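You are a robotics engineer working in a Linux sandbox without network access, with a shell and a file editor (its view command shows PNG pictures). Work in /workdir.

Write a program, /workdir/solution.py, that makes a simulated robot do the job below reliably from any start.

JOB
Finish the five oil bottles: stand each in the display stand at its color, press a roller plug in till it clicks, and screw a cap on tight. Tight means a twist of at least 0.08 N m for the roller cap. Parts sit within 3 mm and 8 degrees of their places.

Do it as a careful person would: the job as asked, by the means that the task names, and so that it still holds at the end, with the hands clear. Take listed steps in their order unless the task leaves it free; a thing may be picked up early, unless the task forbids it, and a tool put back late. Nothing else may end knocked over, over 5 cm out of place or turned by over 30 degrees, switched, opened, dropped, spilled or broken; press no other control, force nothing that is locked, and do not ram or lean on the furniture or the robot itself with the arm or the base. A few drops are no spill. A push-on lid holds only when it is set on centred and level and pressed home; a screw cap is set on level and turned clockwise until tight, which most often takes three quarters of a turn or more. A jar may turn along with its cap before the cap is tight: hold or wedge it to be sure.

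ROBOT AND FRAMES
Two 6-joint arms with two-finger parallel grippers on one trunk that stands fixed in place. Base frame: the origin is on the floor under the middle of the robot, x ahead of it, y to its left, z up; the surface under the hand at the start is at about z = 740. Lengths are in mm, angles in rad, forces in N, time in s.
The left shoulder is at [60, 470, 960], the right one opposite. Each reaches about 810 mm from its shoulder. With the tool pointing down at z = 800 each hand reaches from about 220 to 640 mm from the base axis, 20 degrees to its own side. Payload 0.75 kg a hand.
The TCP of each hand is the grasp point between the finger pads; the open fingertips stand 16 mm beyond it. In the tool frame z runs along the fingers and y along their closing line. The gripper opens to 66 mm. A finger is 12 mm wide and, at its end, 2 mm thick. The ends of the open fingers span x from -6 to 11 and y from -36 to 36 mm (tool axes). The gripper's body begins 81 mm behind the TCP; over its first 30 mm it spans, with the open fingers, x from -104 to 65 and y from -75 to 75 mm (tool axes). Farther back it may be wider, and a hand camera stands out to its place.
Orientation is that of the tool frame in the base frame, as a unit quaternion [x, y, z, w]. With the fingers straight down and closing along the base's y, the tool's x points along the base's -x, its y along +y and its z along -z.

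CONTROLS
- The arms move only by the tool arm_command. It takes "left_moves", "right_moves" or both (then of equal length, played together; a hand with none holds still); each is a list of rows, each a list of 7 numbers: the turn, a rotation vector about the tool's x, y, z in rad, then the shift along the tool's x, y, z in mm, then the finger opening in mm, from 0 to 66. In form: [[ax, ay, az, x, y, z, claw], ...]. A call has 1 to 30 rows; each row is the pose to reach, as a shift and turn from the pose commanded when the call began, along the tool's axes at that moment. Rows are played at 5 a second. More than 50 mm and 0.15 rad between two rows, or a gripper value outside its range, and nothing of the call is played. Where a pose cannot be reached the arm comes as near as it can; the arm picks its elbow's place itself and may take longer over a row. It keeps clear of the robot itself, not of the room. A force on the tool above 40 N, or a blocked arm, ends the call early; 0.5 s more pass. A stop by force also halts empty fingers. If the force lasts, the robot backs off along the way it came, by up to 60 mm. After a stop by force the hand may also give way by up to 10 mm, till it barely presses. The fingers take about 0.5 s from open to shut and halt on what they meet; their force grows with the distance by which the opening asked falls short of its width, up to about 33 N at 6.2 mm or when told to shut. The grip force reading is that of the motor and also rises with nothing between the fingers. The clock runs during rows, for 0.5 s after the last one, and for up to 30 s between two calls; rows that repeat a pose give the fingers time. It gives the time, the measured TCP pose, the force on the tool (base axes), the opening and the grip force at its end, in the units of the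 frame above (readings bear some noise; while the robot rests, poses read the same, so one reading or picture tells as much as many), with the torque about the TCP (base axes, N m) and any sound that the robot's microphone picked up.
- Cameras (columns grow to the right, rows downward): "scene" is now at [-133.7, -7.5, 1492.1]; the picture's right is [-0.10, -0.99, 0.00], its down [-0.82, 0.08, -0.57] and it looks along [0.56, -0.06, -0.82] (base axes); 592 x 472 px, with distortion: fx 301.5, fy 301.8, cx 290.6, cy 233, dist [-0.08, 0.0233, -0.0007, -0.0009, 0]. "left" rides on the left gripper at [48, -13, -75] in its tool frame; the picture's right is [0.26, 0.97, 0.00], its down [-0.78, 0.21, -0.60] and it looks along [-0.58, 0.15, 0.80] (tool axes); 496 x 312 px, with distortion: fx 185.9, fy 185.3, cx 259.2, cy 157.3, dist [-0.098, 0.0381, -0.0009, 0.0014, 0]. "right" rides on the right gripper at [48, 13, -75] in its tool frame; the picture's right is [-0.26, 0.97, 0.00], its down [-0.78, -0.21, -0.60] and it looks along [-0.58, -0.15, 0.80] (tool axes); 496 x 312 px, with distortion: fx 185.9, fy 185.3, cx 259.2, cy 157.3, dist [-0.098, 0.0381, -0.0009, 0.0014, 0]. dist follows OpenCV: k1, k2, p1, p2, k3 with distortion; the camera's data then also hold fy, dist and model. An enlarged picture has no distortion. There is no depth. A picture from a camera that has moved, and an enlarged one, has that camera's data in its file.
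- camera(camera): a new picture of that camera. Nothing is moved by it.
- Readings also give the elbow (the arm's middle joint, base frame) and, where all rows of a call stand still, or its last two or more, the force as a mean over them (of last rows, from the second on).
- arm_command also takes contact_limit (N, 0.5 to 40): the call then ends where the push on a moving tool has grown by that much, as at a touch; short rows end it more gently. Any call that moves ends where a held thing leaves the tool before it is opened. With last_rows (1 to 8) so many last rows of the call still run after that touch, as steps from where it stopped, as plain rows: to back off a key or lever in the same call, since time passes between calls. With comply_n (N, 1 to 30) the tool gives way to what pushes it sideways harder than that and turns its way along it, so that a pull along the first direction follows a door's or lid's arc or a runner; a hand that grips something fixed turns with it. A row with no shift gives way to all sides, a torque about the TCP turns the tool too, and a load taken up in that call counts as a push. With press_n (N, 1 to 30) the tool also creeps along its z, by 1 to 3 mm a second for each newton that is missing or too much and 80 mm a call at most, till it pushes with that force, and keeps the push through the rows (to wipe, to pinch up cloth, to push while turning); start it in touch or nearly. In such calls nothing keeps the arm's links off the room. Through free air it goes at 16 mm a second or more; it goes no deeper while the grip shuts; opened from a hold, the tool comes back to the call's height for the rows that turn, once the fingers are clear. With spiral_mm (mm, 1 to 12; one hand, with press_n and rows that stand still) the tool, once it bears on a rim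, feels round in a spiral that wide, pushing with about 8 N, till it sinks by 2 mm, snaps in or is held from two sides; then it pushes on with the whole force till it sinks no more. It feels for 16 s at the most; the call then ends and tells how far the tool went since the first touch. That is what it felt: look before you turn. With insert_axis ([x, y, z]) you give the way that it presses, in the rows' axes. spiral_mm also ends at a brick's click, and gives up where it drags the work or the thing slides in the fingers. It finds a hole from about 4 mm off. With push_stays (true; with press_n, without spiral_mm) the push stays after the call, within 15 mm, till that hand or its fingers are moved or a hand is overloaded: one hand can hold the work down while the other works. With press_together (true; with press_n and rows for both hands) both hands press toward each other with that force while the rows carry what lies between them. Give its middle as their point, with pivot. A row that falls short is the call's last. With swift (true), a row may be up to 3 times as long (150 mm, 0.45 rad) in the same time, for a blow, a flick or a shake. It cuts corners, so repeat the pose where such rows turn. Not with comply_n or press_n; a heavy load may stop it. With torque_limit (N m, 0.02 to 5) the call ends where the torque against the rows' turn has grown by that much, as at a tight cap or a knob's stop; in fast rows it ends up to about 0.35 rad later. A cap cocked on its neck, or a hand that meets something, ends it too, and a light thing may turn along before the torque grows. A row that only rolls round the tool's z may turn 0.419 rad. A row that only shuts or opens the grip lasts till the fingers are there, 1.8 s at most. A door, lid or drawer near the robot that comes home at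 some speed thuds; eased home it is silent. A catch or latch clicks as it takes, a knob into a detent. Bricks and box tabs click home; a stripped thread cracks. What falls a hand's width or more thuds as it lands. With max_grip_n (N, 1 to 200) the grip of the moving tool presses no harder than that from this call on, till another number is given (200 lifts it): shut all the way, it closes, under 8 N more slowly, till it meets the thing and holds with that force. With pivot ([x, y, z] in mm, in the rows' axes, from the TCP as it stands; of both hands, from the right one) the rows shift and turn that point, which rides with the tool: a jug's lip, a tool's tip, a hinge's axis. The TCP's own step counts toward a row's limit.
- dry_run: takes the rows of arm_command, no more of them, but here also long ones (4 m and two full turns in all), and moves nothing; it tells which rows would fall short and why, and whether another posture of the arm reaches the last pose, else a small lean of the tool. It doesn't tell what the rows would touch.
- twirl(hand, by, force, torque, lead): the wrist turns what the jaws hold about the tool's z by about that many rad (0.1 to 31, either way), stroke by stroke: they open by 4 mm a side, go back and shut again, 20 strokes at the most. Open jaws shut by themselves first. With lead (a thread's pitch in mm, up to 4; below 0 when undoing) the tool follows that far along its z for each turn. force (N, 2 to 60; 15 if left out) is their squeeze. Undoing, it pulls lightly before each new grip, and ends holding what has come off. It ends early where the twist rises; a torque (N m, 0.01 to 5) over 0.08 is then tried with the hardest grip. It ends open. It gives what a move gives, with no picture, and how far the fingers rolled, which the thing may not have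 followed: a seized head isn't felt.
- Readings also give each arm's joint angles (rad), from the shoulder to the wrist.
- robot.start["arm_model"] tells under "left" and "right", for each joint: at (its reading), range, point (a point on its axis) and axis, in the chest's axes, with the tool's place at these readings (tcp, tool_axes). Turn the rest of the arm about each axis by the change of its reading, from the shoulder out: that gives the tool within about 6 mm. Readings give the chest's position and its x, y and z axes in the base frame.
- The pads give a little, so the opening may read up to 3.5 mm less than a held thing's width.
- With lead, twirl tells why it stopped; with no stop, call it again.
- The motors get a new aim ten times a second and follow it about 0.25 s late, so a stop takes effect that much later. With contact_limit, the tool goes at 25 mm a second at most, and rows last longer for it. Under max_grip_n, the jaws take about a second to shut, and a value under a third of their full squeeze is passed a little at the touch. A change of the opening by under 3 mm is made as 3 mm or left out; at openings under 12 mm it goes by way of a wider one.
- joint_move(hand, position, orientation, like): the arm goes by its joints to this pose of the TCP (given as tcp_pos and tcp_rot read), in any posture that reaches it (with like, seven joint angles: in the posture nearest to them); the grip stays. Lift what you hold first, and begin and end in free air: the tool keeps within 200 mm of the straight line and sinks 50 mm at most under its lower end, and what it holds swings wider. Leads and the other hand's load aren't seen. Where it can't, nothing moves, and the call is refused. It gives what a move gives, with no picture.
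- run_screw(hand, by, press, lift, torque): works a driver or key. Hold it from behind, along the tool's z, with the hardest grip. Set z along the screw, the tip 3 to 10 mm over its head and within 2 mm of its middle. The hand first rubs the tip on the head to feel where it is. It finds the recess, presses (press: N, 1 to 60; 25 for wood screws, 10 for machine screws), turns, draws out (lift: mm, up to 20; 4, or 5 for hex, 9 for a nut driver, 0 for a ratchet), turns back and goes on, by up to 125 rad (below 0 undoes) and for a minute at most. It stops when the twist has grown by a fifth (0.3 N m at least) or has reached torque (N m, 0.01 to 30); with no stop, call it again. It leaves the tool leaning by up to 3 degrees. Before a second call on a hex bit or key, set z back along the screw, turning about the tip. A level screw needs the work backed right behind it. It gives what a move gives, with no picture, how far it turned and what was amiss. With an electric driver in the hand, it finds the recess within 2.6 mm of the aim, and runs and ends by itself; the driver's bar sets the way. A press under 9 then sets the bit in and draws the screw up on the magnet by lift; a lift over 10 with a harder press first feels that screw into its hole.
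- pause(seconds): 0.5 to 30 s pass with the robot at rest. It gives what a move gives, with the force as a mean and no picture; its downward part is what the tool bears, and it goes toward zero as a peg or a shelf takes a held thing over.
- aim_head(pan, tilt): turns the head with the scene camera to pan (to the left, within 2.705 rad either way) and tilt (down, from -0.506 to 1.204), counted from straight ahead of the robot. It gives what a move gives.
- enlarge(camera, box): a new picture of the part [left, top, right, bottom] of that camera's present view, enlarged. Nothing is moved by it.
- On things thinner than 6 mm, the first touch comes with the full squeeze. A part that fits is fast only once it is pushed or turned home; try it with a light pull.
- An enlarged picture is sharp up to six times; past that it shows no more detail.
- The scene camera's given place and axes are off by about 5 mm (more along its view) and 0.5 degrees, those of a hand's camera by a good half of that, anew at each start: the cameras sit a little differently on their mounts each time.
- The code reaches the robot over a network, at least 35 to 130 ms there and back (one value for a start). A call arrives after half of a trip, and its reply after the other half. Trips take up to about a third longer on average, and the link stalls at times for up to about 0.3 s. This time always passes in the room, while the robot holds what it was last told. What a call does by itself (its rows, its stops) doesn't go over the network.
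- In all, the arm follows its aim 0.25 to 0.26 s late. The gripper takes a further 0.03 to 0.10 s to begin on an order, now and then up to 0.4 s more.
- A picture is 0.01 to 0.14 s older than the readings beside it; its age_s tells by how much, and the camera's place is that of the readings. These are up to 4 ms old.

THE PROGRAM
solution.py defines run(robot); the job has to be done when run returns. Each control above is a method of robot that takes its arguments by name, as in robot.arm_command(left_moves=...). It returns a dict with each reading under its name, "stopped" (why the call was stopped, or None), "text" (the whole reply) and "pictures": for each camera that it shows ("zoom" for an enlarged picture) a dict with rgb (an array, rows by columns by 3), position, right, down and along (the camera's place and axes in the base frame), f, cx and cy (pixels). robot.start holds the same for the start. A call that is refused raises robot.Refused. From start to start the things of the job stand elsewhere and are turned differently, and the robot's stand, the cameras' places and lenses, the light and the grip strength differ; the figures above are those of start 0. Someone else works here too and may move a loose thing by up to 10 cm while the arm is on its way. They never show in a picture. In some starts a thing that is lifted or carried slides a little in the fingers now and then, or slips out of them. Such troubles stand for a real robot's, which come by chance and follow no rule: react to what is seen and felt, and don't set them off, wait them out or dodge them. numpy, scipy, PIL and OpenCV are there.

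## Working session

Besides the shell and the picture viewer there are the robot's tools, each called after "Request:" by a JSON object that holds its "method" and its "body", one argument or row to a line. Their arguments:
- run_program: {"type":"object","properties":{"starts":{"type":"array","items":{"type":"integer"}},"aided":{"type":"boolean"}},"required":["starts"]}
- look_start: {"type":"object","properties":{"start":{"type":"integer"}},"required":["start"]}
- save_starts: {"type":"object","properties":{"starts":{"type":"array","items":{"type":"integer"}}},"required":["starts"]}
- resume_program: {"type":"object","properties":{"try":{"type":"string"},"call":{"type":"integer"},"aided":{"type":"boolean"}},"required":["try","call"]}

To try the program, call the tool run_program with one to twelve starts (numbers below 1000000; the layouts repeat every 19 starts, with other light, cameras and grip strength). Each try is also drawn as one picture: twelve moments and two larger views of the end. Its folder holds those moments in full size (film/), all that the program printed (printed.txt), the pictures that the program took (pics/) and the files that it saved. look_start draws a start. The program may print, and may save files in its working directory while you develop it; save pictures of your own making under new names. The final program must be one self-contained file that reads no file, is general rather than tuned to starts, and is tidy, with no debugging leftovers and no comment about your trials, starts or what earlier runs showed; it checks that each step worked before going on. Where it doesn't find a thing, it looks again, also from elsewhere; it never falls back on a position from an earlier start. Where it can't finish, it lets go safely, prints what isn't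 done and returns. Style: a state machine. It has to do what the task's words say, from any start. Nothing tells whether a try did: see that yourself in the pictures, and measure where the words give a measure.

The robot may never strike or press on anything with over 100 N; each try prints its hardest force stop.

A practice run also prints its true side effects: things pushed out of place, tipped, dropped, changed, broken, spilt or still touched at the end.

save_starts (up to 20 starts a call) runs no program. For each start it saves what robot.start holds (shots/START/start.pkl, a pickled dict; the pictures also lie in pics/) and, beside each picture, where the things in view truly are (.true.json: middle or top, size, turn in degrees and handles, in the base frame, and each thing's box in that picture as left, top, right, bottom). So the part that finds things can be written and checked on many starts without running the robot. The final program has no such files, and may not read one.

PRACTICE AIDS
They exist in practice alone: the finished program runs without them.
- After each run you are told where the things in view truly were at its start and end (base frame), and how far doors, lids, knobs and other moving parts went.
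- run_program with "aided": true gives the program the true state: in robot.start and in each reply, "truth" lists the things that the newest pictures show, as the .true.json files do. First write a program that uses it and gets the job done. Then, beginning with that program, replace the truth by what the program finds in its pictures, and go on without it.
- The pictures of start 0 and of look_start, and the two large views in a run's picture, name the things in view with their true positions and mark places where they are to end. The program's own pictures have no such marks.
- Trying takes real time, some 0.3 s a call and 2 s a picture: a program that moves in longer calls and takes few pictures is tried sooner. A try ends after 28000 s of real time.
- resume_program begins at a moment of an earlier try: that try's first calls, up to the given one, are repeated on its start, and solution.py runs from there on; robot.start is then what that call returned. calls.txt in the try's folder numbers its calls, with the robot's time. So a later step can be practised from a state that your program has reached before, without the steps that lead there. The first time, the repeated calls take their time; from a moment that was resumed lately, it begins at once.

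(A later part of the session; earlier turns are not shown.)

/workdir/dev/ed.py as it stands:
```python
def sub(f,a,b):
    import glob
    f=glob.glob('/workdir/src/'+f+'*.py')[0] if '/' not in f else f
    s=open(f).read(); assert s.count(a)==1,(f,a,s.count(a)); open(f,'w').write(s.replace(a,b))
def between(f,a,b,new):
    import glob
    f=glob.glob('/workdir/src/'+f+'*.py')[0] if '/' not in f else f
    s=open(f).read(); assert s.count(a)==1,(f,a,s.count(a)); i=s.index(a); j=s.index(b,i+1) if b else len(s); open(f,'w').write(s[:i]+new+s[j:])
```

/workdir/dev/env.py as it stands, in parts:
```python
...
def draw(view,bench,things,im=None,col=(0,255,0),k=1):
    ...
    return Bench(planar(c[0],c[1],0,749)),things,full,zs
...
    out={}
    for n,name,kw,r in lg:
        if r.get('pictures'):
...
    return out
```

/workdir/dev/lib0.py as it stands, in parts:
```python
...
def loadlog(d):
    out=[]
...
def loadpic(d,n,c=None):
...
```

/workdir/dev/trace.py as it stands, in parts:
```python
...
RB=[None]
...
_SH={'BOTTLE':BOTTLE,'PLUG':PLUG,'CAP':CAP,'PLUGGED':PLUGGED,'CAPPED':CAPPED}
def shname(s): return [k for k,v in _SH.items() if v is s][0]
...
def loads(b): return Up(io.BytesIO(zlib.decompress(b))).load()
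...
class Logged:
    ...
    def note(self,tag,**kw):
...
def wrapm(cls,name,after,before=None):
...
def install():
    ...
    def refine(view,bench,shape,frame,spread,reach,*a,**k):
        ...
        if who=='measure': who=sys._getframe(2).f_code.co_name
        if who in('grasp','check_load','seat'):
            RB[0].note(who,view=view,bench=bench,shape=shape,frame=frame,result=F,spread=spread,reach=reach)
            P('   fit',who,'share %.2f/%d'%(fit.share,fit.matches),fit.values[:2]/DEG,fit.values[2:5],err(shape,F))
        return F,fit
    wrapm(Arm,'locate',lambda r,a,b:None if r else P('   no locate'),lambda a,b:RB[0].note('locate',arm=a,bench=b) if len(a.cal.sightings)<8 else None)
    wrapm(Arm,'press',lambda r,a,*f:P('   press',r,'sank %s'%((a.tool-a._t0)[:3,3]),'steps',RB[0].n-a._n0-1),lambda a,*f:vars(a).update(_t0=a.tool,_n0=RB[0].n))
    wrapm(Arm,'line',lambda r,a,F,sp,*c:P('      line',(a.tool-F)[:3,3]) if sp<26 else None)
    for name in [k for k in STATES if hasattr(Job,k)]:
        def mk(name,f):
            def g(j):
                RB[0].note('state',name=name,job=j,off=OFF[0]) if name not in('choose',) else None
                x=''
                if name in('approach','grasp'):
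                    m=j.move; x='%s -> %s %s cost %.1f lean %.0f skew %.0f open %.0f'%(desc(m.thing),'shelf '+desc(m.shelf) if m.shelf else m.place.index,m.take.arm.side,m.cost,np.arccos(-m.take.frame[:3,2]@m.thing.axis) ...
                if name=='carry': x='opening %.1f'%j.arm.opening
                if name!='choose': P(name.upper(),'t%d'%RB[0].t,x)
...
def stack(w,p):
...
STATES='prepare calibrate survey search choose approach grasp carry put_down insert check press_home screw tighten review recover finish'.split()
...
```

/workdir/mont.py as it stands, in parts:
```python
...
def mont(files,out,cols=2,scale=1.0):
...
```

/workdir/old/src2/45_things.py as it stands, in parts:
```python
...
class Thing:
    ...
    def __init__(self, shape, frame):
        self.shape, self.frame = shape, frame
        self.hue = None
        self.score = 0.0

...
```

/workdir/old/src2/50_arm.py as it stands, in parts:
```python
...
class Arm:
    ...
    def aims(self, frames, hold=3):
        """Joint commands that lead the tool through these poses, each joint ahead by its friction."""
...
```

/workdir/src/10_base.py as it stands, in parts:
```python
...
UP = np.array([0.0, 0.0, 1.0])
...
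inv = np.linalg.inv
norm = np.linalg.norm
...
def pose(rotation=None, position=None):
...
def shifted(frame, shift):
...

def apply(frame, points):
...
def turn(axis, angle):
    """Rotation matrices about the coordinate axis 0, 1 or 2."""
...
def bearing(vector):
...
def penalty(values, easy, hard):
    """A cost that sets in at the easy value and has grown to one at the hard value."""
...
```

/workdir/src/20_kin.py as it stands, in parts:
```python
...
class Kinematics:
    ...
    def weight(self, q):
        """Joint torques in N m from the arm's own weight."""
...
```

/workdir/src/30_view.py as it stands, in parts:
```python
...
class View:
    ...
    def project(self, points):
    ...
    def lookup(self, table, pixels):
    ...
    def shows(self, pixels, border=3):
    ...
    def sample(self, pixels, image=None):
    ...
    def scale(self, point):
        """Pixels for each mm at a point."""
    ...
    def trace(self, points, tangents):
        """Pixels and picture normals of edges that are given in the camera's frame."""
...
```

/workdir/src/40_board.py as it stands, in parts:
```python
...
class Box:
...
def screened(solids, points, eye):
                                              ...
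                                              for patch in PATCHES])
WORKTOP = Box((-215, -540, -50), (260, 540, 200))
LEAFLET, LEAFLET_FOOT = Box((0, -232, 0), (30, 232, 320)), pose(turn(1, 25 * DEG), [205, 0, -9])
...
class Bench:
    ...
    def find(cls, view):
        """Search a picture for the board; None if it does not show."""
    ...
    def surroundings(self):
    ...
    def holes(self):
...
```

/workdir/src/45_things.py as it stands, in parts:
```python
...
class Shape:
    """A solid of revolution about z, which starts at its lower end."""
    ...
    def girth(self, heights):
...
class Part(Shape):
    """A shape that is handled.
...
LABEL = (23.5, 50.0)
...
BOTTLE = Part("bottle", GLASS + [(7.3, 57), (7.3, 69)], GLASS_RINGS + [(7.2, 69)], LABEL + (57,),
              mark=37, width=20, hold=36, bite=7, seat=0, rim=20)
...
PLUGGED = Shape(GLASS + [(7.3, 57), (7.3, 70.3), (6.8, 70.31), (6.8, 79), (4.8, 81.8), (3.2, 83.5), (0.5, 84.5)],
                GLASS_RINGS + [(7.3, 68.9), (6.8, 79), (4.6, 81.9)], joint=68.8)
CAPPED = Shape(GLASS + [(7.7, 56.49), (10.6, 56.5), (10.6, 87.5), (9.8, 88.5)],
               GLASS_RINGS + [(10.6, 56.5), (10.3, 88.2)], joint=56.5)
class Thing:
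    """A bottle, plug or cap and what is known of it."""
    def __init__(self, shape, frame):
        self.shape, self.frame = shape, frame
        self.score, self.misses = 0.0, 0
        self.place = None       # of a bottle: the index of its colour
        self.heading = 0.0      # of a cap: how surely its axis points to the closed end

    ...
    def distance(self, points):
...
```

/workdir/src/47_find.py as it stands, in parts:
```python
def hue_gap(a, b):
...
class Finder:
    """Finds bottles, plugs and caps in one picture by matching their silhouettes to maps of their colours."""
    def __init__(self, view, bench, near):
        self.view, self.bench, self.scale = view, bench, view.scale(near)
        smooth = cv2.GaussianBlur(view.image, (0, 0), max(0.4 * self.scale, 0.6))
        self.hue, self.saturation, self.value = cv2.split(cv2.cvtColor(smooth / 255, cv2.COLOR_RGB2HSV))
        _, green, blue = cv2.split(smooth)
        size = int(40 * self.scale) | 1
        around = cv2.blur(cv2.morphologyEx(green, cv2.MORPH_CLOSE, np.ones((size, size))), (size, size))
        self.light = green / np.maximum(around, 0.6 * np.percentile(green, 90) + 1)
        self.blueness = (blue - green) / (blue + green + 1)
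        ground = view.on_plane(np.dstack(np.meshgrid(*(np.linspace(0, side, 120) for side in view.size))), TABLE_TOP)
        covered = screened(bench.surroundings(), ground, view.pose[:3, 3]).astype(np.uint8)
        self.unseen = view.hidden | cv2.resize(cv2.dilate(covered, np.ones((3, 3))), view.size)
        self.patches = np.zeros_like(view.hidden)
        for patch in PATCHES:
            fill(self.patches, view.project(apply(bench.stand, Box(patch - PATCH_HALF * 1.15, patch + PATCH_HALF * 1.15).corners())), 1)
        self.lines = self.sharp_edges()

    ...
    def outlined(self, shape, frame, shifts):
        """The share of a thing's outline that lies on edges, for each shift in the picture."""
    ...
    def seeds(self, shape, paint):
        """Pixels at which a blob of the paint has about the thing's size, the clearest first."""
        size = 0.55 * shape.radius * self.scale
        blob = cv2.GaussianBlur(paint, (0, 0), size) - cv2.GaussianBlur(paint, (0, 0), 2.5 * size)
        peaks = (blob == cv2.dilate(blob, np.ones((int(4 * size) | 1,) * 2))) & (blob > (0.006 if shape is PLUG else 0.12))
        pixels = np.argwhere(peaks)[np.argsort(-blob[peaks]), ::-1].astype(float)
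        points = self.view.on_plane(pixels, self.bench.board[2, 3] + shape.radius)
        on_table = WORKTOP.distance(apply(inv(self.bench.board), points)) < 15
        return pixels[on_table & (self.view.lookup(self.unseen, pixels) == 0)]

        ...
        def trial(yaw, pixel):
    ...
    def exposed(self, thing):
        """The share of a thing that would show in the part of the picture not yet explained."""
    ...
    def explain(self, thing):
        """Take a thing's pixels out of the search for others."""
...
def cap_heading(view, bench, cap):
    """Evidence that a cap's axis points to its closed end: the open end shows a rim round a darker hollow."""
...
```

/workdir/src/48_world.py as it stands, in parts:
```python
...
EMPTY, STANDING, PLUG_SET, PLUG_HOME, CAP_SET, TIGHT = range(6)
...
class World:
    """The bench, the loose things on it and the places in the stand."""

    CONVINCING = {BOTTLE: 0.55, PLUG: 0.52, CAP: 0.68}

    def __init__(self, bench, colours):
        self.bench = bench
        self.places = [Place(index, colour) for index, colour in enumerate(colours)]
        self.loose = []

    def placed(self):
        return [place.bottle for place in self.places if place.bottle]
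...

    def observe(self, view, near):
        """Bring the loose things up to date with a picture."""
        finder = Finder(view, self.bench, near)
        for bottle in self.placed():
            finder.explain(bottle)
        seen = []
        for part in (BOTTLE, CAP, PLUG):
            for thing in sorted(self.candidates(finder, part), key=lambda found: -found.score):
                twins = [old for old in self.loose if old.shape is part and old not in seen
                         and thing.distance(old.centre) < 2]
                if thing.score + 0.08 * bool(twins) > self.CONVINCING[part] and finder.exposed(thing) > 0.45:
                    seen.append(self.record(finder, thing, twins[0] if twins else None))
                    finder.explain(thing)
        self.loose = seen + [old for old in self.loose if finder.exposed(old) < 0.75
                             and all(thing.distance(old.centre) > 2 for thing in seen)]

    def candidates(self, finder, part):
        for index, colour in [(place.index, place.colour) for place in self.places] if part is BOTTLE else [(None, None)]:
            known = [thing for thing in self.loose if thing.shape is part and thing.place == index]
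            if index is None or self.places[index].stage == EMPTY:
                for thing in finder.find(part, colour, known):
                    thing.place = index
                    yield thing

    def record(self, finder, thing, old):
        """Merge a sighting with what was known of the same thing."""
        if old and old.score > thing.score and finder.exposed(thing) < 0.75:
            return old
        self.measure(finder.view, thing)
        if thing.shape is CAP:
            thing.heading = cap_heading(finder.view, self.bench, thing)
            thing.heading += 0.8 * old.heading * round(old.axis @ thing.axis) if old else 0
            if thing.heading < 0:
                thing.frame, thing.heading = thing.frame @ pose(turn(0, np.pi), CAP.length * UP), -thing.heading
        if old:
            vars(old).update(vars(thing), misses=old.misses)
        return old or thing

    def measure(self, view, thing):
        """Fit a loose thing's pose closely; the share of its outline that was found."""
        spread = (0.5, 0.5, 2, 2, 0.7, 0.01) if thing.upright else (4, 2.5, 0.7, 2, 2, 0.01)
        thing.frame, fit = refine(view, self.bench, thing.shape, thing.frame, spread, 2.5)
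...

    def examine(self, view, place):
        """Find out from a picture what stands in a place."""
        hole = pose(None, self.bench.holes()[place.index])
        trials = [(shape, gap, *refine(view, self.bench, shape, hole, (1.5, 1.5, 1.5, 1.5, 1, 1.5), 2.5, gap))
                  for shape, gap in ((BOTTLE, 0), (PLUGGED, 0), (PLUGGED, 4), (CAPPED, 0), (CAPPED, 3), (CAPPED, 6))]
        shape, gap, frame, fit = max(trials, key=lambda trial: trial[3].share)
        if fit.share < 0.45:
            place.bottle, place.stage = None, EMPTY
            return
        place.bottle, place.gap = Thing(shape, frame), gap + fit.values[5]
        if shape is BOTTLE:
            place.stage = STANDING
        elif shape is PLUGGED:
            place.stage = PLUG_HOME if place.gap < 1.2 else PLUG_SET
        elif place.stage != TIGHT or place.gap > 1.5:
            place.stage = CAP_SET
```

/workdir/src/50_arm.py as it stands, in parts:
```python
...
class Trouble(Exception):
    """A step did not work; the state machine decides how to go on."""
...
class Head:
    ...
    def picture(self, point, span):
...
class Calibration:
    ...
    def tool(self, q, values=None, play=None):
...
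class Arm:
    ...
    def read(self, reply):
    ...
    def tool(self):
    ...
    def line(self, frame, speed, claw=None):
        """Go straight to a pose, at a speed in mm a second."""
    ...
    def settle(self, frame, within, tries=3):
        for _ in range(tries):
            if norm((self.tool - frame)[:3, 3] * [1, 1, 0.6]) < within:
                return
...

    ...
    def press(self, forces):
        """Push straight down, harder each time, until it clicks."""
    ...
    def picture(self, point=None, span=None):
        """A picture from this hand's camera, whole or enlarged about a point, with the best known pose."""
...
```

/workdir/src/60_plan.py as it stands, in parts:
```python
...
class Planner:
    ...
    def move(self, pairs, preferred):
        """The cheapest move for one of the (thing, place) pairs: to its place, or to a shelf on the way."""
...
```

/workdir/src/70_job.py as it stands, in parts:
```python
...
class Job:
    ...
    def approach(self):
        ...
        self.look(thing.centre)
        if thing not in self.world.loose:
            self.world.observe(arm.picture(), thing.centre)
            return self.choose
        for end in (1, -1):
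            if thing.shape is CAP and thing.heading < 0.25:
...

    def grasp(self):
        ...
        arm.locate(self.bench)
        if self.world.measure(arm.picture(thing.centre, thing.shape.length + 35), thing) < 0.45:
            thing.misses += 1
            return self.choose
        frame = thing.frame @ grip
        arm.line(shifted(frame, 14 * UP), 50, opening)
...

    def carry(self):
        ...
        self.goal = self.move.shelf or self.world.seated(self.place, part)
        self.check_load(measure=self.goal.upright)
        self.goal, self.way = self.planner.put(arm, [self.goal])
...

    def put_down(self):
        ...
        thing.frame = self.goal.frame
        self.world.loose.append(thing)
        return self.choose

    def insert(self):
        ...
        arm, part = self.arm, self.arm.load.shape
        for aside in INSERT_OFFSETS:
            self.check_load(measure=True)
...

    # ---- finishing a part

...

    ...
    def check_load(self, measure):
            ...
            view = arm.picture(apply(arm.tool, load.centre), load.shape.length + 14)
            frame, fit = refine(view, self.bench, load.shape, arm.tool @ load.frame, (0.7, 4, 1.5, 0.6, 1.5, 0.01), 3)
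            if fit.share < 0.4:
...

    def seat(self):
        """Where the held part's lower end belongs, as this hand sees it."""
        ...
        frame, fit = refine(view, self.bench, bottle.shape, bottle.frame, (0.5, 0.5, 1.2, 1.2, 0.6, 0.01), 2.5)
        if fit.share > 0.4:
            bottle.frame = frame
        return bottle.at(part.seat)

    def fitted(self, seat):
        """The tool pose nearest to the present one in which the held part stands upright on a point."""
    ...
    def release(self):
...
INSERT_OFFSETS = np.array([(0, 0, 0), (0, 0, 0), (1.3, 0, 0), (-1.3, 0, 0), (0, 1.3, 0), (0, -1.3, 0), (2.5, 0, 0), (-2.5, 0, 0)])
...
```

```bash
cd /workdir && cat >> dev/env.py <<'E'
exec(open('/workdir/dev/trace.py').read().replace("open('out.txt','w')","sys.stdout"))
def notes(d,*tags):
    for n,name,kw,r in loadlog(d):
        if name.startswith('note:') and name[5:] in tags:
            k=loads(kw); k['n']=n; k['tag']=name[5:]; k['dir']=d
            if 'view' in k: k['view'].image=loadpic(d,k['view'].n)['rgb'].astype(np.float32)
            yield k
def label(im,s):
    cv2.putText(im,s,(3,16),0,.55,(0,0,0),3); cv2.putText(im,s,(3,16),0,.55,(0,255,255),1); return im
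def truths(d):
    lg=loadlog(d); off=[k['off'] for k in notes(d,'state') if k['off'] is not None][0]
    out={}
    for n,name,kw,r in lg:
        if r.get('pictures'):
            out[n]=[t for t in map(truething,r.get('truth',[])) if t]
            for t in out[n]: t.frame=inv(off)@t.frame
    return out
E
cat > /tmp/a.py <<'E'
exec(open('/workdir/dev/env.py').read())
ims=[]
for d in ('runs/030_start1','runs/030_start38'):
  for k in notes(d,'examine'):
    w,v=k['world'],k['view']; hole=pose(None,w.bench.holes()[k['index']]); s=''
    for shape,gap in ((BOTTLE, 0), (PLUGGED, 0), (CAPPED, 0)):
        F,f=refine(v,w.bench,shape,hole,(1.5,1.5,1.5,1.5,1,1.5),2.5,gap); s+=' %.2f'%f.share
        if shape is BOTTLE: T=Thing(shape,F)
    ims.append(label(draw(v,w.bench,[T],k=2)[:,300:700].copy(),'%d'%k['n']+s))
print(len(ims))
mont(ims[0:1]+ims[2:3]+ims[6:9]+ims[-5:],'/tmp/m.png',5,.8)
E
python3 /tmp/a.py
```

```text
14
```

View /tmp/m.png

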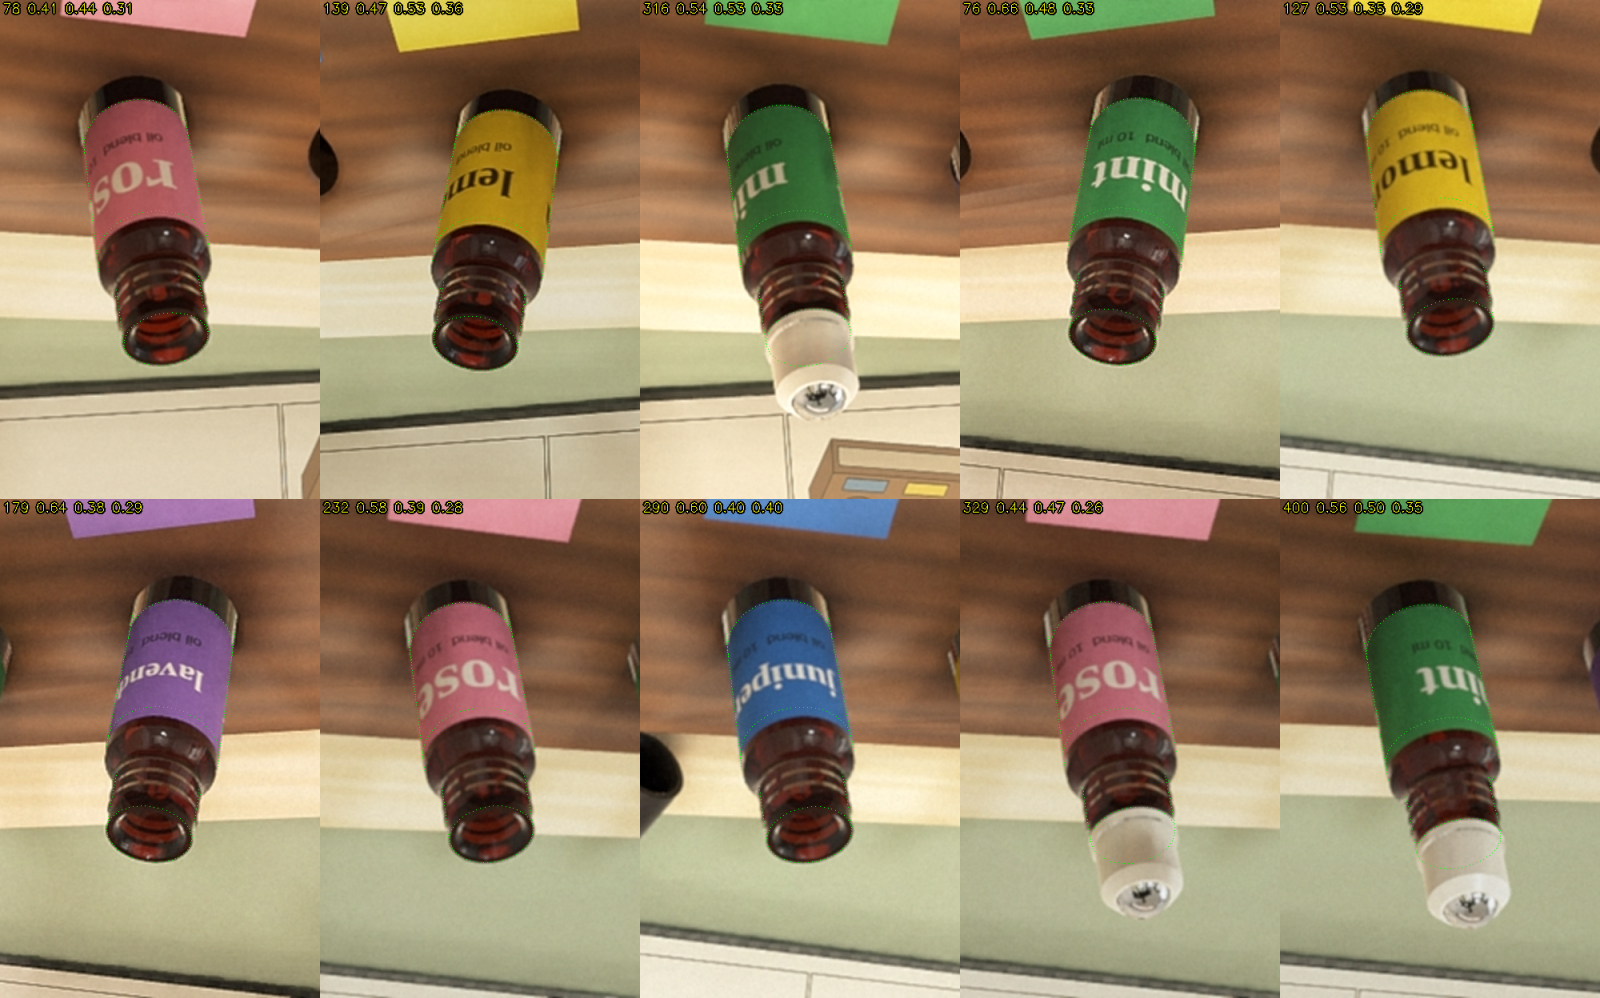

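```bash
cd /workdir && cat > dev/t_prof.py <<'E'
exec(open('/workdir/dev/env.py').read())
acc={}
K=10
def unwarp(v,sh,F):
    eye=apply(inv(F),v.pose[:3,3]); a=bearing(eye)
    hs=np.arange(sh.length+3,-3,-1/K); rs=np.arange(-13,13,1/K)
    R,H=np.meshgrid(rs,hs); g=np.maximum(sh.girth(np.clip(H,0.01,sh.length-.01)),1)
    d=np.sqrt(np.maximum(g*g-R*R,0))
    d=np.maximum(d,g*g/norm(eye[:2]))
    P=np.stack([d,R,H],-1)@turn(2,a).T
    px=v.project(apply(F,P)); im=v.sample(px); ok=v.shows(px)
    L=np.log(im.clip(0)+20); gr=np.sqrt((cv2.Sobel(L,-1,1,0)**2+cv2.Sobel(L,-1,0,1)**2).sum(2))
    return im*ok[...,None],np.minimum(gr,1.)*ok,ok
for d in sys.argv[1:]:
  for k in notes(d,'grasp','check_load','seat'):
    v,sh=k['view'],k['shape']; F,f=refine(v,k['bench'],sh,k['result'],k['spread'],2)
    if f.share>.42: acc.setdefault((shname(sh),k['tag']),[]).append(unwarp(v,sh,F)+(f.share,))
ims=[]
for (n,t),L in sorted(acc.items()):
    sh=_SH[n]; ok=sum(x[2].astype(float) for x in L)+1e-3; print(n,t,len(L),np.round([x[3] for x in L],2).mean())
    g=(sum(x[1] for x in L)/ok*330).clip(0,255); im=np.dstack([g]*3).astype(np.uint8)
    for r,h in zip(sh.radii,sh.heights):
        for s in (1,-1): cv2.circle(im,(round((13+s*r)*K),round((sh.length+3-h)*K)),1,(0,0,255),-1)
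    for r,h in sh.rings: cv2.circle(im,(13*K,round((sh.length+3-h)*K)),2,(0,255,0),-1)
    for h in range(0,int(sh.length)+1,5): cv2.putText(im,'-%d'%h,(0,round((sh.length+3-h)*K)+4),0,.4,(0,255,255))
    if sh.length<40: im=np.vstack([im,(sum(x[0] for x in L)/ok[...,None]).clip(0,255)[...,::-1].astype(np.uint8)])
    ims.append(label(im,'   '+t))
mont(ims,'/tmp/m.png',len(ims),1)
E
sed -i 's/^LABEL = .*/LABEL = (23.8, 51.3)/' src/45_things.py; python3 dev/t_prof.py runs/030_start1 runs/030_start38
```

```text
BOTTLE check_load 27 0.7388888888888888
BOTTLE grasp 15 0.6946666666666667
BOTTLE seat 13 0.5592307692307694
PLUG check_load 18 0.6005555555555556
PLUG grasp 7 0.49714285714285716
```

View /tmp/m.png

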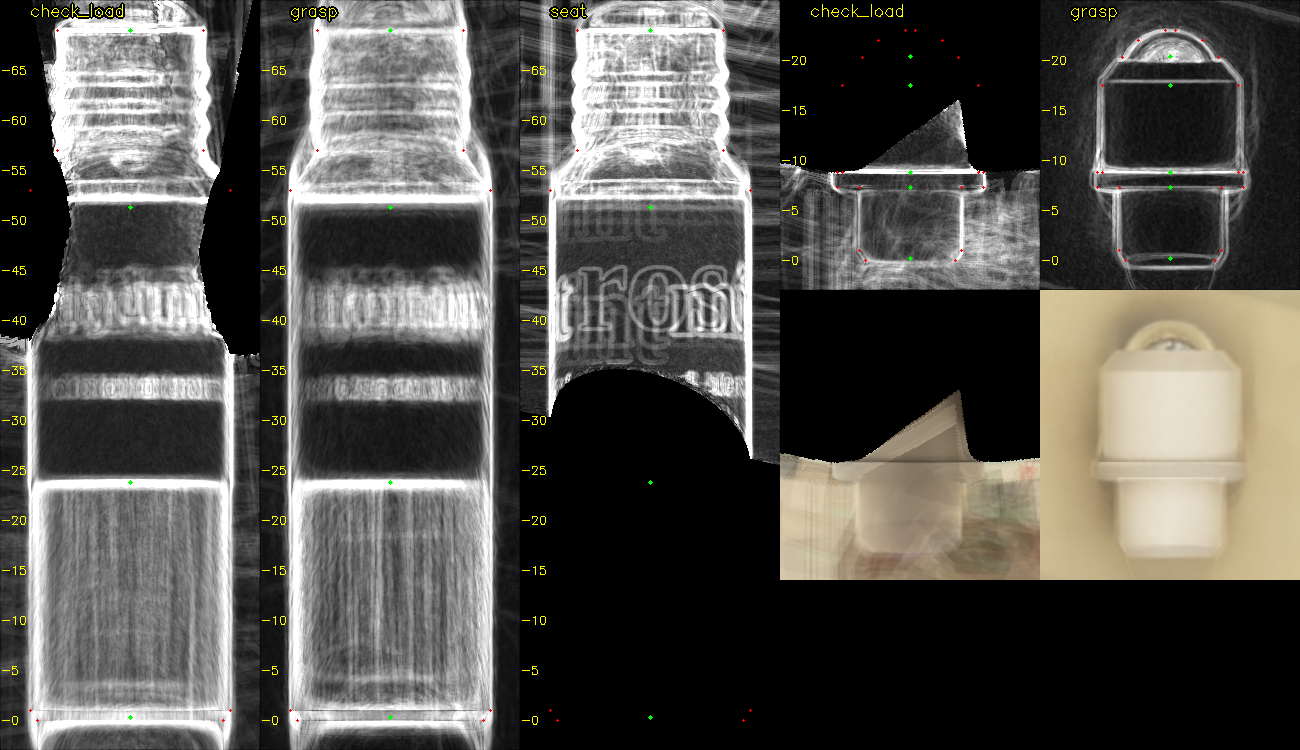

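```bash
cd /workdir && cat > /tmp/a.py <<'E'
exec(open('/workdir/dev/env.py').read())
S={}
for d in glob.glob('runs/0[23]*'):
  try: lg=loadlog(d)
  except Exception: continue
  for n,name,kw,r in lg:
    for t in r.get('truth',[]):
        if t['name'].startswith('roller'):
            k=(t['name'],tuple(t['size']),tuple(t['foot_top_z']),t['centre'][2],t['tilt']); S[k]=S.get(k,0)+1
for k in sorted(S,key=lambda k:-S[k])[:16]: print(k,S[k])
E
python3 /tmp/a.py; tail -n +165 runs/030_start1/out.txt | cut -c1-150 | head -40; grep -A22 'CARRY.*13\.' runs/030_start38/out.txt | cut -c1-150
```

```text
('roller plug', (15.0, 15.0, 23.0), (748.0, 764.0), 756.0, 93) 10132
('roller cap', (22.0, 21.0, 32.0), (749.0, 770.0), 759.0, 89) 9061
('roller cap', (22.0, 21.0, 32.0), (749.0, 781.0), 765.0, 0) 5731
('roller plug', (15.0, 15.0, 23.0), (739.0, 755.0), 747.0, 93) 2284
('roller cap', (22.0, 21.0, 32.0), (740.0, 761.0), 750.0, 89) 2132
('roller plug', (15.0, 15.0, 23.0), (753.0, 776.0), 765.0, 0) 938
('roller plug', (15.0, 15.0, 23.0), (745.0, 767.0), 756.0, 93) 781
('roller plug', (15.0, 15.0, 23.0), (737.0, 758.0), 747.0, 93) 760
('roller cap', (22.0, 21.0, 32.0), (813.0, 845.0), 829.0, 0) 304
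('roller plug', (15.0, 15.0, 23.0), (738.0, 757.0), 747.0, 93) 248
('roller plug', (15.0, 15.0, 23.0), (819.0, 842.0), 831.0, 0) 174
('roller plug', (15.0, 15.0, 23.0), (818.0, 841.0), 830.0, 0) 164
('roller plug', (15.0, 15.0, 23.0), (747.0, 766.0), 756.0, 93) 130
('roller plug', (15.0, 15.0, 23.0), (746.0, 767.0), 756.0, 93) 121
('roller plug', (15.0, 15.0, 23.0), (818.0, 841.0), 830.0, 1) 74
('roller plug', (15.0, 15.0, 23.0), (736.0, 758.0), 747.0, 93) 65
 335 CARRY t733 opening 13.0
 335 PUT_DOWN t733 
 337       line [1.0 0.3 1.7]
 338 APPROACH t745 p 514,-293L-90 0.68 -> 3 right cost 0.1 lean 51 skew 0 open 29
 341    obs =c 434,-289S 0.92/2.7; =c 434,-238S 0.90/2.7; =c 592,-254L-2 0.78/1.2; =p 516,-292L-92 0.61;
 341 GRASP t752 p 516,-292L-92 0.61 -> 3 right cost 0.2 lean 51 skew 0 open 29
 344    fit grasp share 0.49/100 [-1.0  2.5] [-0.1  0.1 -0.1] err [ 0.9 -1.3  0.1] tilt 93/93
 346       line [ 0.5 -0.1  0.3]
 348 CARRY t767 opening 13.3
 349    fit check_load share 0.45/42 [0.2 4.2] [-0.4  0.0  0.6] err [ 0.3 -0.1  0.3] tilt 94/98
 350 INSERT t774 
 351    fit check_load share 0.67/61 [ 0.7 -0.5] [-0.8 -0.1  0.5] err [-1.4  0.2  1.5] tilt 4/1
 353    fit seat share 0.53/83 [-0.6  0.2] [-0.6  0.5  0.5] err [-1.4  0.5  1.1] tilt 1/1
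 354       line [ 1.9  1.3 12.8]
 358    fit seat share 0.51/80 [-0.2  0.0] [0.0 0.2 0.1] err [-1.4  0.7  2.2] tilt 1/1
 359       line [ 1.7  1.9 11.7]
 363    fit seat share 0.49/78 [-0.3 -0.1] [-0.1  0.6 -0.4] err [-1.5  0.3  1.8] tilt 1/1
 364       line [ 2.4  1.4 12.1]
 367       line [ 3.7  2.9 19.0]
 374    press False sank [ -5.7  -9.5 -41.5] steps 6
 376    fit check_load share 0.41/32 [0.1 0.8] [0.1 0.2 0.7] err [-7.2 -0.9 -1.2] tilt 82/1
 377    no locate
 378    fit seat share 0.10/16 [0.0 0.0] [ 0.1 -0.6  0.2] err [15.6  4.7  2.0] tilt 0/1
 379       line [ 0.1  0.1 -0.8]
 380    no locate
 381    fit seat share 0.14/20 [-0.0  0.0] [0.4 0.5 0.3] err [15.9  5.8  2.1] tilt 0/1
 382       line [ 0.0  0.3 -0.8]
 384    press False sank [ -2.2  -3.1 -11.0] steps 1
 386    fit check_load share 0.30/25 [ 0.0 -0.3] [-0.0  0.1 -0.4] err [-7.3 -0.5 -1.8] tilt 81/0
 386 TROUBLE the plug does not sit in the fingers as expected
 386 RECOVER t808 
 387 PUT_DOWN t809 
 390       line [ 5.6 -1.7 10.6]
 391 APPROACH t824 p 514,-293L150 0.61 -> 3 right cost 0.2 lean 56 skew -0 open 29
 394    obs =c 526,-194L-116 0.83/0.4; =c 433,-288S 0.83/3.1; =c 592,-254L-1 0.76/1.6; =p 526,-293L165 0.60;
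 394 GRASP t828 p 526,-293L165 0.60 -> 3 right cost 0.3 lean 56 skew 0 open 29
 396    no locate
 397    fit grasp share 0.46/93 [0.5 3.8] [-0.3 -0.0 -1.1] err [-0.1 -0.6  0.2] tilt 93/93
 399       line [ 0.9 -0.0  0.2]
 401 CARRY t845 opening 13.3
```

```bash
cd /workdir && python3 - <<'E'
exec(open('/workdir/dev/ed.py').read())
between('45','LABEL = (','class Thing','''LABEL = (24.0, 52.2)
GLASS, GLASS_RINGS = [(9.3, 0), (10, 1), (10, 54)], [(9.6, 0.1), (10, LABEL[0]), (10, LABEL[1])]
NECK = [(7.4, 57.3), (7.5, 65), (7.2, 66), (7.2, 68.99)]
ROLLER = np.array([(7.45, 0), (7.45, 1.5), (6.95, 1.51), (6.95, 10.5), (5.3, 12.4), (4.6, 12.41), (3.4, 14.2), (1.8, 15.2), (0.3, 15.6)])
ROLLER_RINGS = ROLLER[[0, 1, 3, 4]]
SLEEVE, SLEEVE_RINGS = np.array([(10.6, 0), (10.6, 31), (9.8, 32)]), np.array([(10.6, 0), (10.3, 31.7)])
BOTTLE = Part("bottle", GLASS + NECK, GLASS_RINGS + [(7.1, 69)], LABEL + (57.3,),
              mark=38, width=20, hold=36, bite=7, seat=0, rim=20)
PLUG = Part("plug", [(4.6, 0), (5.25, 0.8), (5.25, 7.69), *ROLLER + (0, 7.7)], [(4.8, 0.1), *ROLLER_RINGS + (0, 7.7)], (7.69, 9.21),
            mark=12, width=14, hold=10.3, bite=4, seat=65.5, rim=69)
CAP = Part("cap", SLEEVE, SLEEVE_RINGS, (), mark=16, width=21.2, hold=17, bite=7, seat=62, rim=84.6)
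PARTS = (BOTTLE, PLUG, CAP)
PLUGGED = Shape([*GLASS, *NECK, *ROLLER + (0, 69)], [*GLASS_RINGS, *ROLLER_RINGS + (0, 69)], joint=69)
CAPPED = Shape([*GLASS, (8, 56.49), *SLEEVE + (0, 56.5)], [*GLASS_RINGS, *SLEEVE_RINGS + (0, 56.5)], joint=56.5)


''')
E
cat > dev/t_cand.py <<'E'
exec(open('/workdir/dev/env.py').read())
rows=[]
for d in sys.argv[2:]:
  TR=truths(d)
  for k in notes(d,'observe'):
    w,v=k['world'],k['view']; F=Finder(v,w.bench,k['near']); tr=TR[v.n]
    for t in tr:
        if t.shape is not PLUG: F.explain(t)
    for t in F.find(PLUG,None,[]):
        ex=F.exposed(t)
        if t.score<.42 or ex<.45: continue
        near=min([norm(x.centre-t.centre) for x in tr if x.shape is PLUG]+[99])
        sh=w.measure(v,t); ol=F.outlined(PLUG,t.frame,np.zeros(2))
        p=v.project(t.centre); s=v.scale(t.centre); g=np.linspace(-22,22,110)*s
        im=v.sample(p+np.dstack(np.meshgrid(g,g))).clip(0,255).astype(np.uint8)[...,::-1].copy()
        pts=apply(t.frame,[[0,y,z] for y in (-3,0,3) for z in (3,6,11,14,17)]); px=v.project(pts)
        rows.append(dict(d=d,n=v.n,near=near,score=t.score,share=sh,ol=ol,scale=s,ex=ex,im=im,c=apply(inv(w.bench.board),t.centre),light=np.median(v.lookup(F.light,px)),sat=np.median(v.lookup(F.saturation,px)),dn=norm(t.centre-k['near']),head=v.pose[2,3]>1300))
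pickle.dump(rows,open(sys.argv[1],'wb'))
E
export OMP_NUM_THREADS=1; (python3 dev/t_cand.py /tmp/c1 runs/030_start1 & python3 dev/t_cand.py /tmp/c2 runs/030_start38; wait)
cat > dev/t_cand2.py <<'E'
exec(open('/workdir/dev/env.py').read())
R=sum([pickle.load(open(f,'rb')) for f in('/tmp/c1','/tmp/c2')],[])
T=[r for r in R if r['near']<8]; N=[r for r in R if r['near']>=8]
for nm,S in(('true head',[r for r in T if r['head']]),('true hand',[r for r in T if not r['head']]),('false',N)):
    print(nm,len(S),*['%s %s'%(k,' '.join('%.2f'%x for x in np.percentile([r[k] for r in S],[0,10,50,90,100]))) for k in('score','share','ol','scale','light','sat')],sep='\n   ')
f=lambda r:label(cv2.resize(r['im'],None,fx=1.4,fy=1.4),'%.2f %.2f %.1f'%(r['score'],r['share'],r['scale']))
mont([f(r) for r in sorted(N,key=lambda r:-r['score'])[:20]]+[f(r) for r in sorted(T,key=lambda r:r['score'])[:20]],'/tmp/m.png',10,1)
E
python3 dev/t_cand2.py
```

```text
true head
   39
   score 0.42 0.60 0.62 0.67 0.79
   share 0.45 0.49 0.62 0.70 0.78
   ol 0.00 0.54 0.65 0.83 0.85
   scale 1.43 1.50 1.58 1.73 1.78
   light 0.96 0.98 1.01 1.11 1.18
   sat 0.10 0.11 0.13 0.17 0.17
true hand
   27
   score 0.46 0.55 0.63 0.67 0.69
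   share 0.43 0.48 0.59 0.72 0.75
   ol 0.44 0.52 0.63 0.74 0.79
   scale 0.70 0.81 1.70 1.81 2.19
   light 0.92 0.97 1.02 1.11 1.18
   sat 0.03 0.07 0.13 0.21 0.22
false
   94
   score 0.42 0.43 0.46 0.55 0.68
   share 0.12 0.18 0.26 0.36 0.45
   ol 0.23 0.27 0.35 0.51 0.69
   scale 0.70 0.91 1.52 1.74 1.99
   light 0.15 0.68 1.04 1.10 1.16
   sat 0.00 0.05 0.19 0.24 0.69
```

View /tmp/m.png

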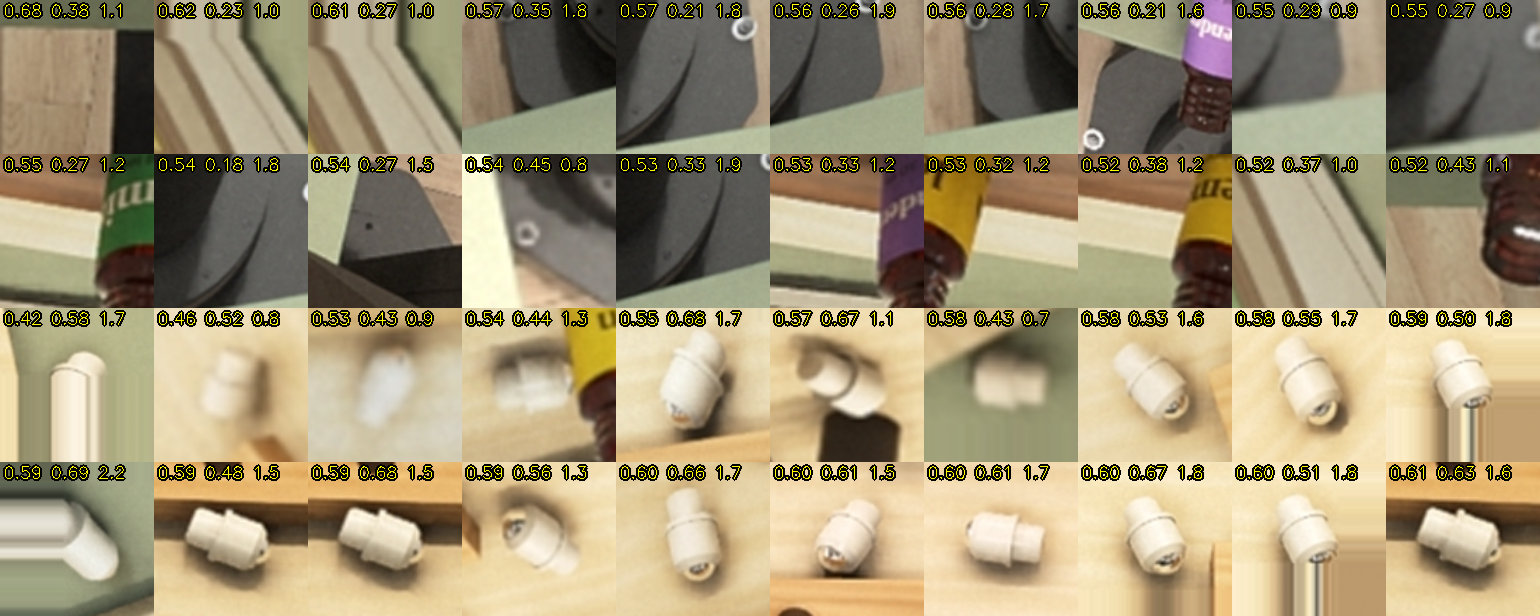

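```bash
cd /workdir && python3 - <<'E'
exec(open('/workdir/dev/ed.py').read())
sub('40','WORKTOP = Box((-215, -540, -50), (260, 540, 200))','WORKTOP = Box((-205, -560, -50), (280, 560, 200))')
sub('47','''        covered = screened(bench.surroundings(), ground, view.pose[:3, 3]).astype(np.uint8)
        self.unseen = view.hidden | cv2.resize(cv2.dilate(covered, np.ones((3, 3))), view.size)
''','''        covered = screened(bench.surroundings(), ground, view.pose[:3, 3]).astype(np.uint8)
        self.unseen = view.hidden | cv2.resize(cv2.dilate(covered, np.ones((3, 3))), view.size)
''')
sub('47','points)) < 15','points)) < 0')
between('48','    def observe(','    def measure(','''    def observe(self, view, near):
        """Bring the loose things up to date with a picture."""
        finder = Finder(view, self.bench, near)

        def plain(thing):
            return finder.exposed(thing) > 0.75 and view.scale(thing.centre) > 1.2

        for bottle in self.placed():
            finder.explain(bottle)
        seen = []
        for part in (BOTTLE, CAP, PLUG):
            for thing in sorted(self.candidates(finder, part), key=lambda found: -found.score):
                old = next((old for old in self.loose if old.shape is part and old not in seen
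                            and thing.distance(old.centre) < 2), None)
                if thing.score + 0.05 * bool(old) > self.CONVINCING[part] and finder.exposed(thing) > 0.45:
                    if plain(thing) or not old or thing.score > old.score:
                        self.record(view, thing, old)
                    seen.append(old or thing)
                    finder.explain(thing)
        self.loose = seen + [old for old in self.loose if not plain(old) and all(thing.distance(old.centre) > 2 for thing in seen)]

    def candidates(self, finder, part):
        kinds = [(place.index, place.colour) for place in self.places if place.stage == EMPTY] if part is BOTTLE else [(None, None)]
        for index, colour in kinds:
            for thing in finder.find(part, colour, [old for old in self.loose if old.shape is part and old.place == index]):
                if thing.score > self.CONVINCING[part] - 0.08:
                    thing.place, thing.score = index, (thing.score + self.measure(finder.view, thing)) / 2
                    yield thing

    def record(self, view, thing, old):
        """Merge a sighting with what was known of the same thing."""
        if thing.shape is CAP:
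            thing.heading = cap_heading(view, self.bench, thing)
            thing.heading += 0.8 * old.heading * round(old.axis @ thing.axis) if old else 0
            if thing.heading < 0:
                thing.frame, thing.heading = thing.frame @ pose(turn(0, np.pi), CAP.length * UP), -thing.heading
        if old:
            vars(old).update(vars(thing))

    def doubt(self, thing):
        """Forget a thing that was not as it seemed, and trust what is seen there less from now on."""
        self.loose = [other for other in self.loose if other is not thing]
        self.doubts.append(thing.centre)

    def distrust(self, thing):
        return sum(thing.distance(spot) < 5 for spot in self.doubts) + penalty(thing.score - self.CONVINCING[thing.shape], 0.05, 0)

''')
sub('48','''        self.loose = []
''','''        self.loose, self.doubts = [], []
''')
sub('48','{BOTTLE: 0.55, PLUG: 0.52, CAP: 0.68}','{BOTTLE: 0.53, PLUG: 0.5, CAP: 0.62}')
sub('45','self.score, self.misses = 0.0, 0','self.score = 0.0')
sub('60','thing.misses','self.world.distrust(thing)')
between('48','    def examine(',None,'''    def examine(self, view, place):
        """Find out from a picture what stands in a place."""
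        hole = self.bench.holes()[place.index]
        spokes = turn(2, bearing(view.pose[:3, 3] - hole) + np.linspace(-1.1, 1.1, 12))[..., 0]

        def colours(radius, low, high):
            points = hole + radius * spokes + np.linspace(low, high, 9)[:, None, None] * UP
            return cv2.split(cv2.cvtColor(view.sample(view.project(points)).clip(0, 255) / 255, cv2.COLOR_RGB2HSV))

        hue, saturation, _ = colours(9, 28, 49)
        if np.mean((hue_gap(hue, place.colour[0]) < 22) & (saturation > 0.6 * place.colour[1])) < 0.45:
            place.bottle, place.stage = None, EMPTY
            return
        white = np.percentile(view.image.max(2), 90) / 255
        crown, collar = np.median(colours(-7, 84, 88)[2]) / white, np.median(colours(5, 76, 79)[2]) / white
        shape, gaps = (CAPPED, (0, 2, 4, 6)) if crown < 0.5 else (PLUGGED, (0, 2.5, 5)) if collar > 0.55 else (BOTTLE, (0,))
        trials = [(gap, *refine(view, self.bench, shape, pose(None, hole), (1.5, 1.5, 1.5, 1.5, 1, 1.5), 2, gap)) for gap in gaps]
        gap, frame, fit = max(trials, key=lambda trial: trial[2].share)
        place.bottle, place.gap = Thing(shape, frame), gap + fit.values[5]
        if shape is BOTTLE:
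            place.stage = STANDING
        elif shape is PLUGGED:
            place.stage = PLUG_HOME if place.gap < 1.2 else PLUG_SET
        elif place.stage != TIGHT or place.gap > 1.5:
            place.stage = CAP_SET
''')
sub('70','''        if self.world.measure(arm.picture(thing.centre, thing.shape.length + 35), thing) < 0.45:
            thing.misses += 1
            return self.choose
''','''        if self.world.measure(arm.picture(thing.centre, thing.shape.length + 35), thing) < 0.42:
            self.world.doubt(thing)
            return self.approach
''')
sub('70','''            thing.misses += 1
            raise''','''            self.world.doubt(thing)
            raise''')
sub('70','''        if thing not in self.world.loose:
            self.world.observe(arm.picture(), thing.centre)
            return self.choose
''','''        if thing not in self.world.loose:
            self.world.observe(arm.picture(thing.centre, 260), thing.centre)
            return self.choose
''')
between('70','''        for aside in INSERT_OFFSETS:''','    # ---- finishing','''        depth = part.rim - part.seat
        for aside in INSERT_OFFSETS:
            self.check_load(measure=True)
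            frame = self.fitted(self.seat() + turn(2, bearing(arm.tool[:3, 2])) @ aside)
            over, entered = shifted(frame, (depth + 5) * UP), shifted(frame, (depth - 8) * (part is BOTTLE) * UP)
            arm.line(over, 20)
            arm.settle(over, 0.6, 4)
            if (arm.tool - over)[2, 3] > 6:
                break
            arm.line(entered, 15)
            if (arm.tool - entered)[2, 3] < 5.5 and (part is not PLUG or arm.press(self.PRESSES)):
                if part is BOTTLE:
                    arm.line(shifted(arm.tool, (frame - arm.tool)[2, 3] * UP), 20)
                self.release()
                return self.check
            arm.line(shifted(over, 7 * UP), 30)
        raise Trouble(f"the {part.name} would not go in")

''')
sub('70','''        if fit.share > 0.4:
            bottle.frame = frame
''','''        if fit.share < 0.3:
            raise Trouble("the bottle is not where it was")
        bottle.frame = frame
''')
sub('70','(0.7, 4, 1.5, 0.6, 1.5, 0.01)','(0.7, 1 + load.shape.length / 25, 1.5, 0.6, 1.5, 0.01)')
sub('70','''        self.world.loose.append(thing)
        return self.choose
''','''        self.world.loose.append(thing)
        return self.choose if self.move.shelf else self.check
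''')
sub('50','* [1, 1, 0.6]) < within','* [1, 1, 0.3]) < within')
T='/workdir/dev/trace.py'
sub(T,"    for name in [k for k in STATES","""    wrapm(Arm,'lead',lambda r,a,q,h:vars(a).update(_lead=(q,np.clip(h,-1,1),r)))
    def lagnote(r,a,aims,*c,**k):
        if len(aims) and aims[-1] is a._lead[2]: RB[0].note('lag',side=a.side,goal=a._lead[0],heading=a._lead[1],aim=aims[-1],q=a.q,q0=a._q0,w=a.kin.weight(a.q),rows=len(aims),load=bool(a.load))
    wrapm(Arm,'play',lagnote,lambda a,*c,**k:vars(a).update(_q0=a.q))
    for name in [k for k in STATES""")
E
cat > dev/t_obs.py <<'E'
exec(open('/workdir/dev/env.py').read())
S={}
for d in sys.argv[1:]:
  TR=truths(d)
  for k in notes(d,'examine'):
    w=k['world']; p=w.places[k['index']]; w.examine(k['view'],p); print(k['n'],p.stage,'%.1f'%p.gap,end='; ')
  print()
  for k in notes(d,'observe'):
    w,v=k['world'],k['view']; tr=TR[v.n]; w.loose=[]; w.doubts=[]
    w.CONVINCING={p:c-.06 for p,c in World.CONVINCING.items()}
    w.observe(v,k['near'])
    for t in w.loose:
        ok=any(x.shape is t.shape and norm(x.centre-t.centre)<9 for x in tr)
        S.setdefault((t.shape.name,ok),[]).append((round(t.score,2),v.n,round(v.scale(t.centre),1)))
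for (n,ok),L in sorted(S.items()):
    L.sort(reverse=not ok); print(n,ok,len(L),'median %.2f'%L[len(L)//2][0],*['%.2f@%d/%.1f'%x for x in L[:8]])
E
export OMP_NUM_THREADS=1; (python3 dev/t_obs.py runs/030_start1 >/tmp/p1 2>&1 & python3 dev/t_obs.py runs/030_start38 > /tmp/p2 2>&1; wait); cat /tmp/p1 /tmp/p2
```

```text
78 1 0.0; 104 3 0.2; 139 1 0.0; 165 3 0.2; 226 3 0.1; 274 3 0.2; 316 3 -0.0; 
bottle True 32 median 0.81 0.61@83/2.5 0.64@115/2.5 0.72@41/1.6 0.75@238/1.7 0.75@239/1.7 0.76@52/1.7 0.76@143/1.7 0.76@202/1.7
cap False 7 median 0.60 0.70@168/1.5 0.69@230/1.5 0.68@107/1.4 0.60@143/1.2 0.58@52/1.3 0.57@231/0.7 0.56@202/1.0
cap True 45 median 0.83 0.58@244/1.0 0.67@244/1.4 0.69@47/1.5 0.69@341/1.8 0.69@394/1.8 0.70@48/1.5 0.70@239/1.5 0.71@43/1.5
plug False 5 median 0.45 0.53@143/1.1 0.47@143/1.1 0.45@52/1.2 0.44@244/1.2 0.44@231/1.0
plug True 41 median 0.62 0.49@321/0.8 0.50@321/0.7 0.53@44/1.5 0.54@46/1.8 0.54@235/1.5 0.54@239/1.7 0.55@43/1.5 0.56@44/1.5
76 1 0.0; 127 3 -0.0; 179 1 0.0; 232 1 0.0; 290 1 0.0; 329 3 -0.0; 400 3 -0.3; 
bottle False 2 median 0.50 0.53@49/1.5 0.50@49/1.6
bottle True 23 median 0.78 0.53@183/1.9 0.63@47/1.8 0.67@132/2.0 0.67@201/1.7 0.70@44/1.7 0.72@79/2.0 0.74@44/1.7 0.74@44/1.7
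cap True 17 median 0.91 0.82@49/1.5 0.83@50/1.6 0.84@45/1.5 0.84@50/1.5 0.85@46/1.4 0.85@46/1.4 0.89@342/0.9 0.90@97/1.0
plug False 1 median 0.47 0.47@183/1.6
plug True 24 median 0.64 0.48@342/0.9 0.49@97/1.3 0.57@49/1.7 0.58@48/1.7 0.60@45/1.5 0.60@49/1.7 0.60@50/1.7 0.61@44/1.5
```

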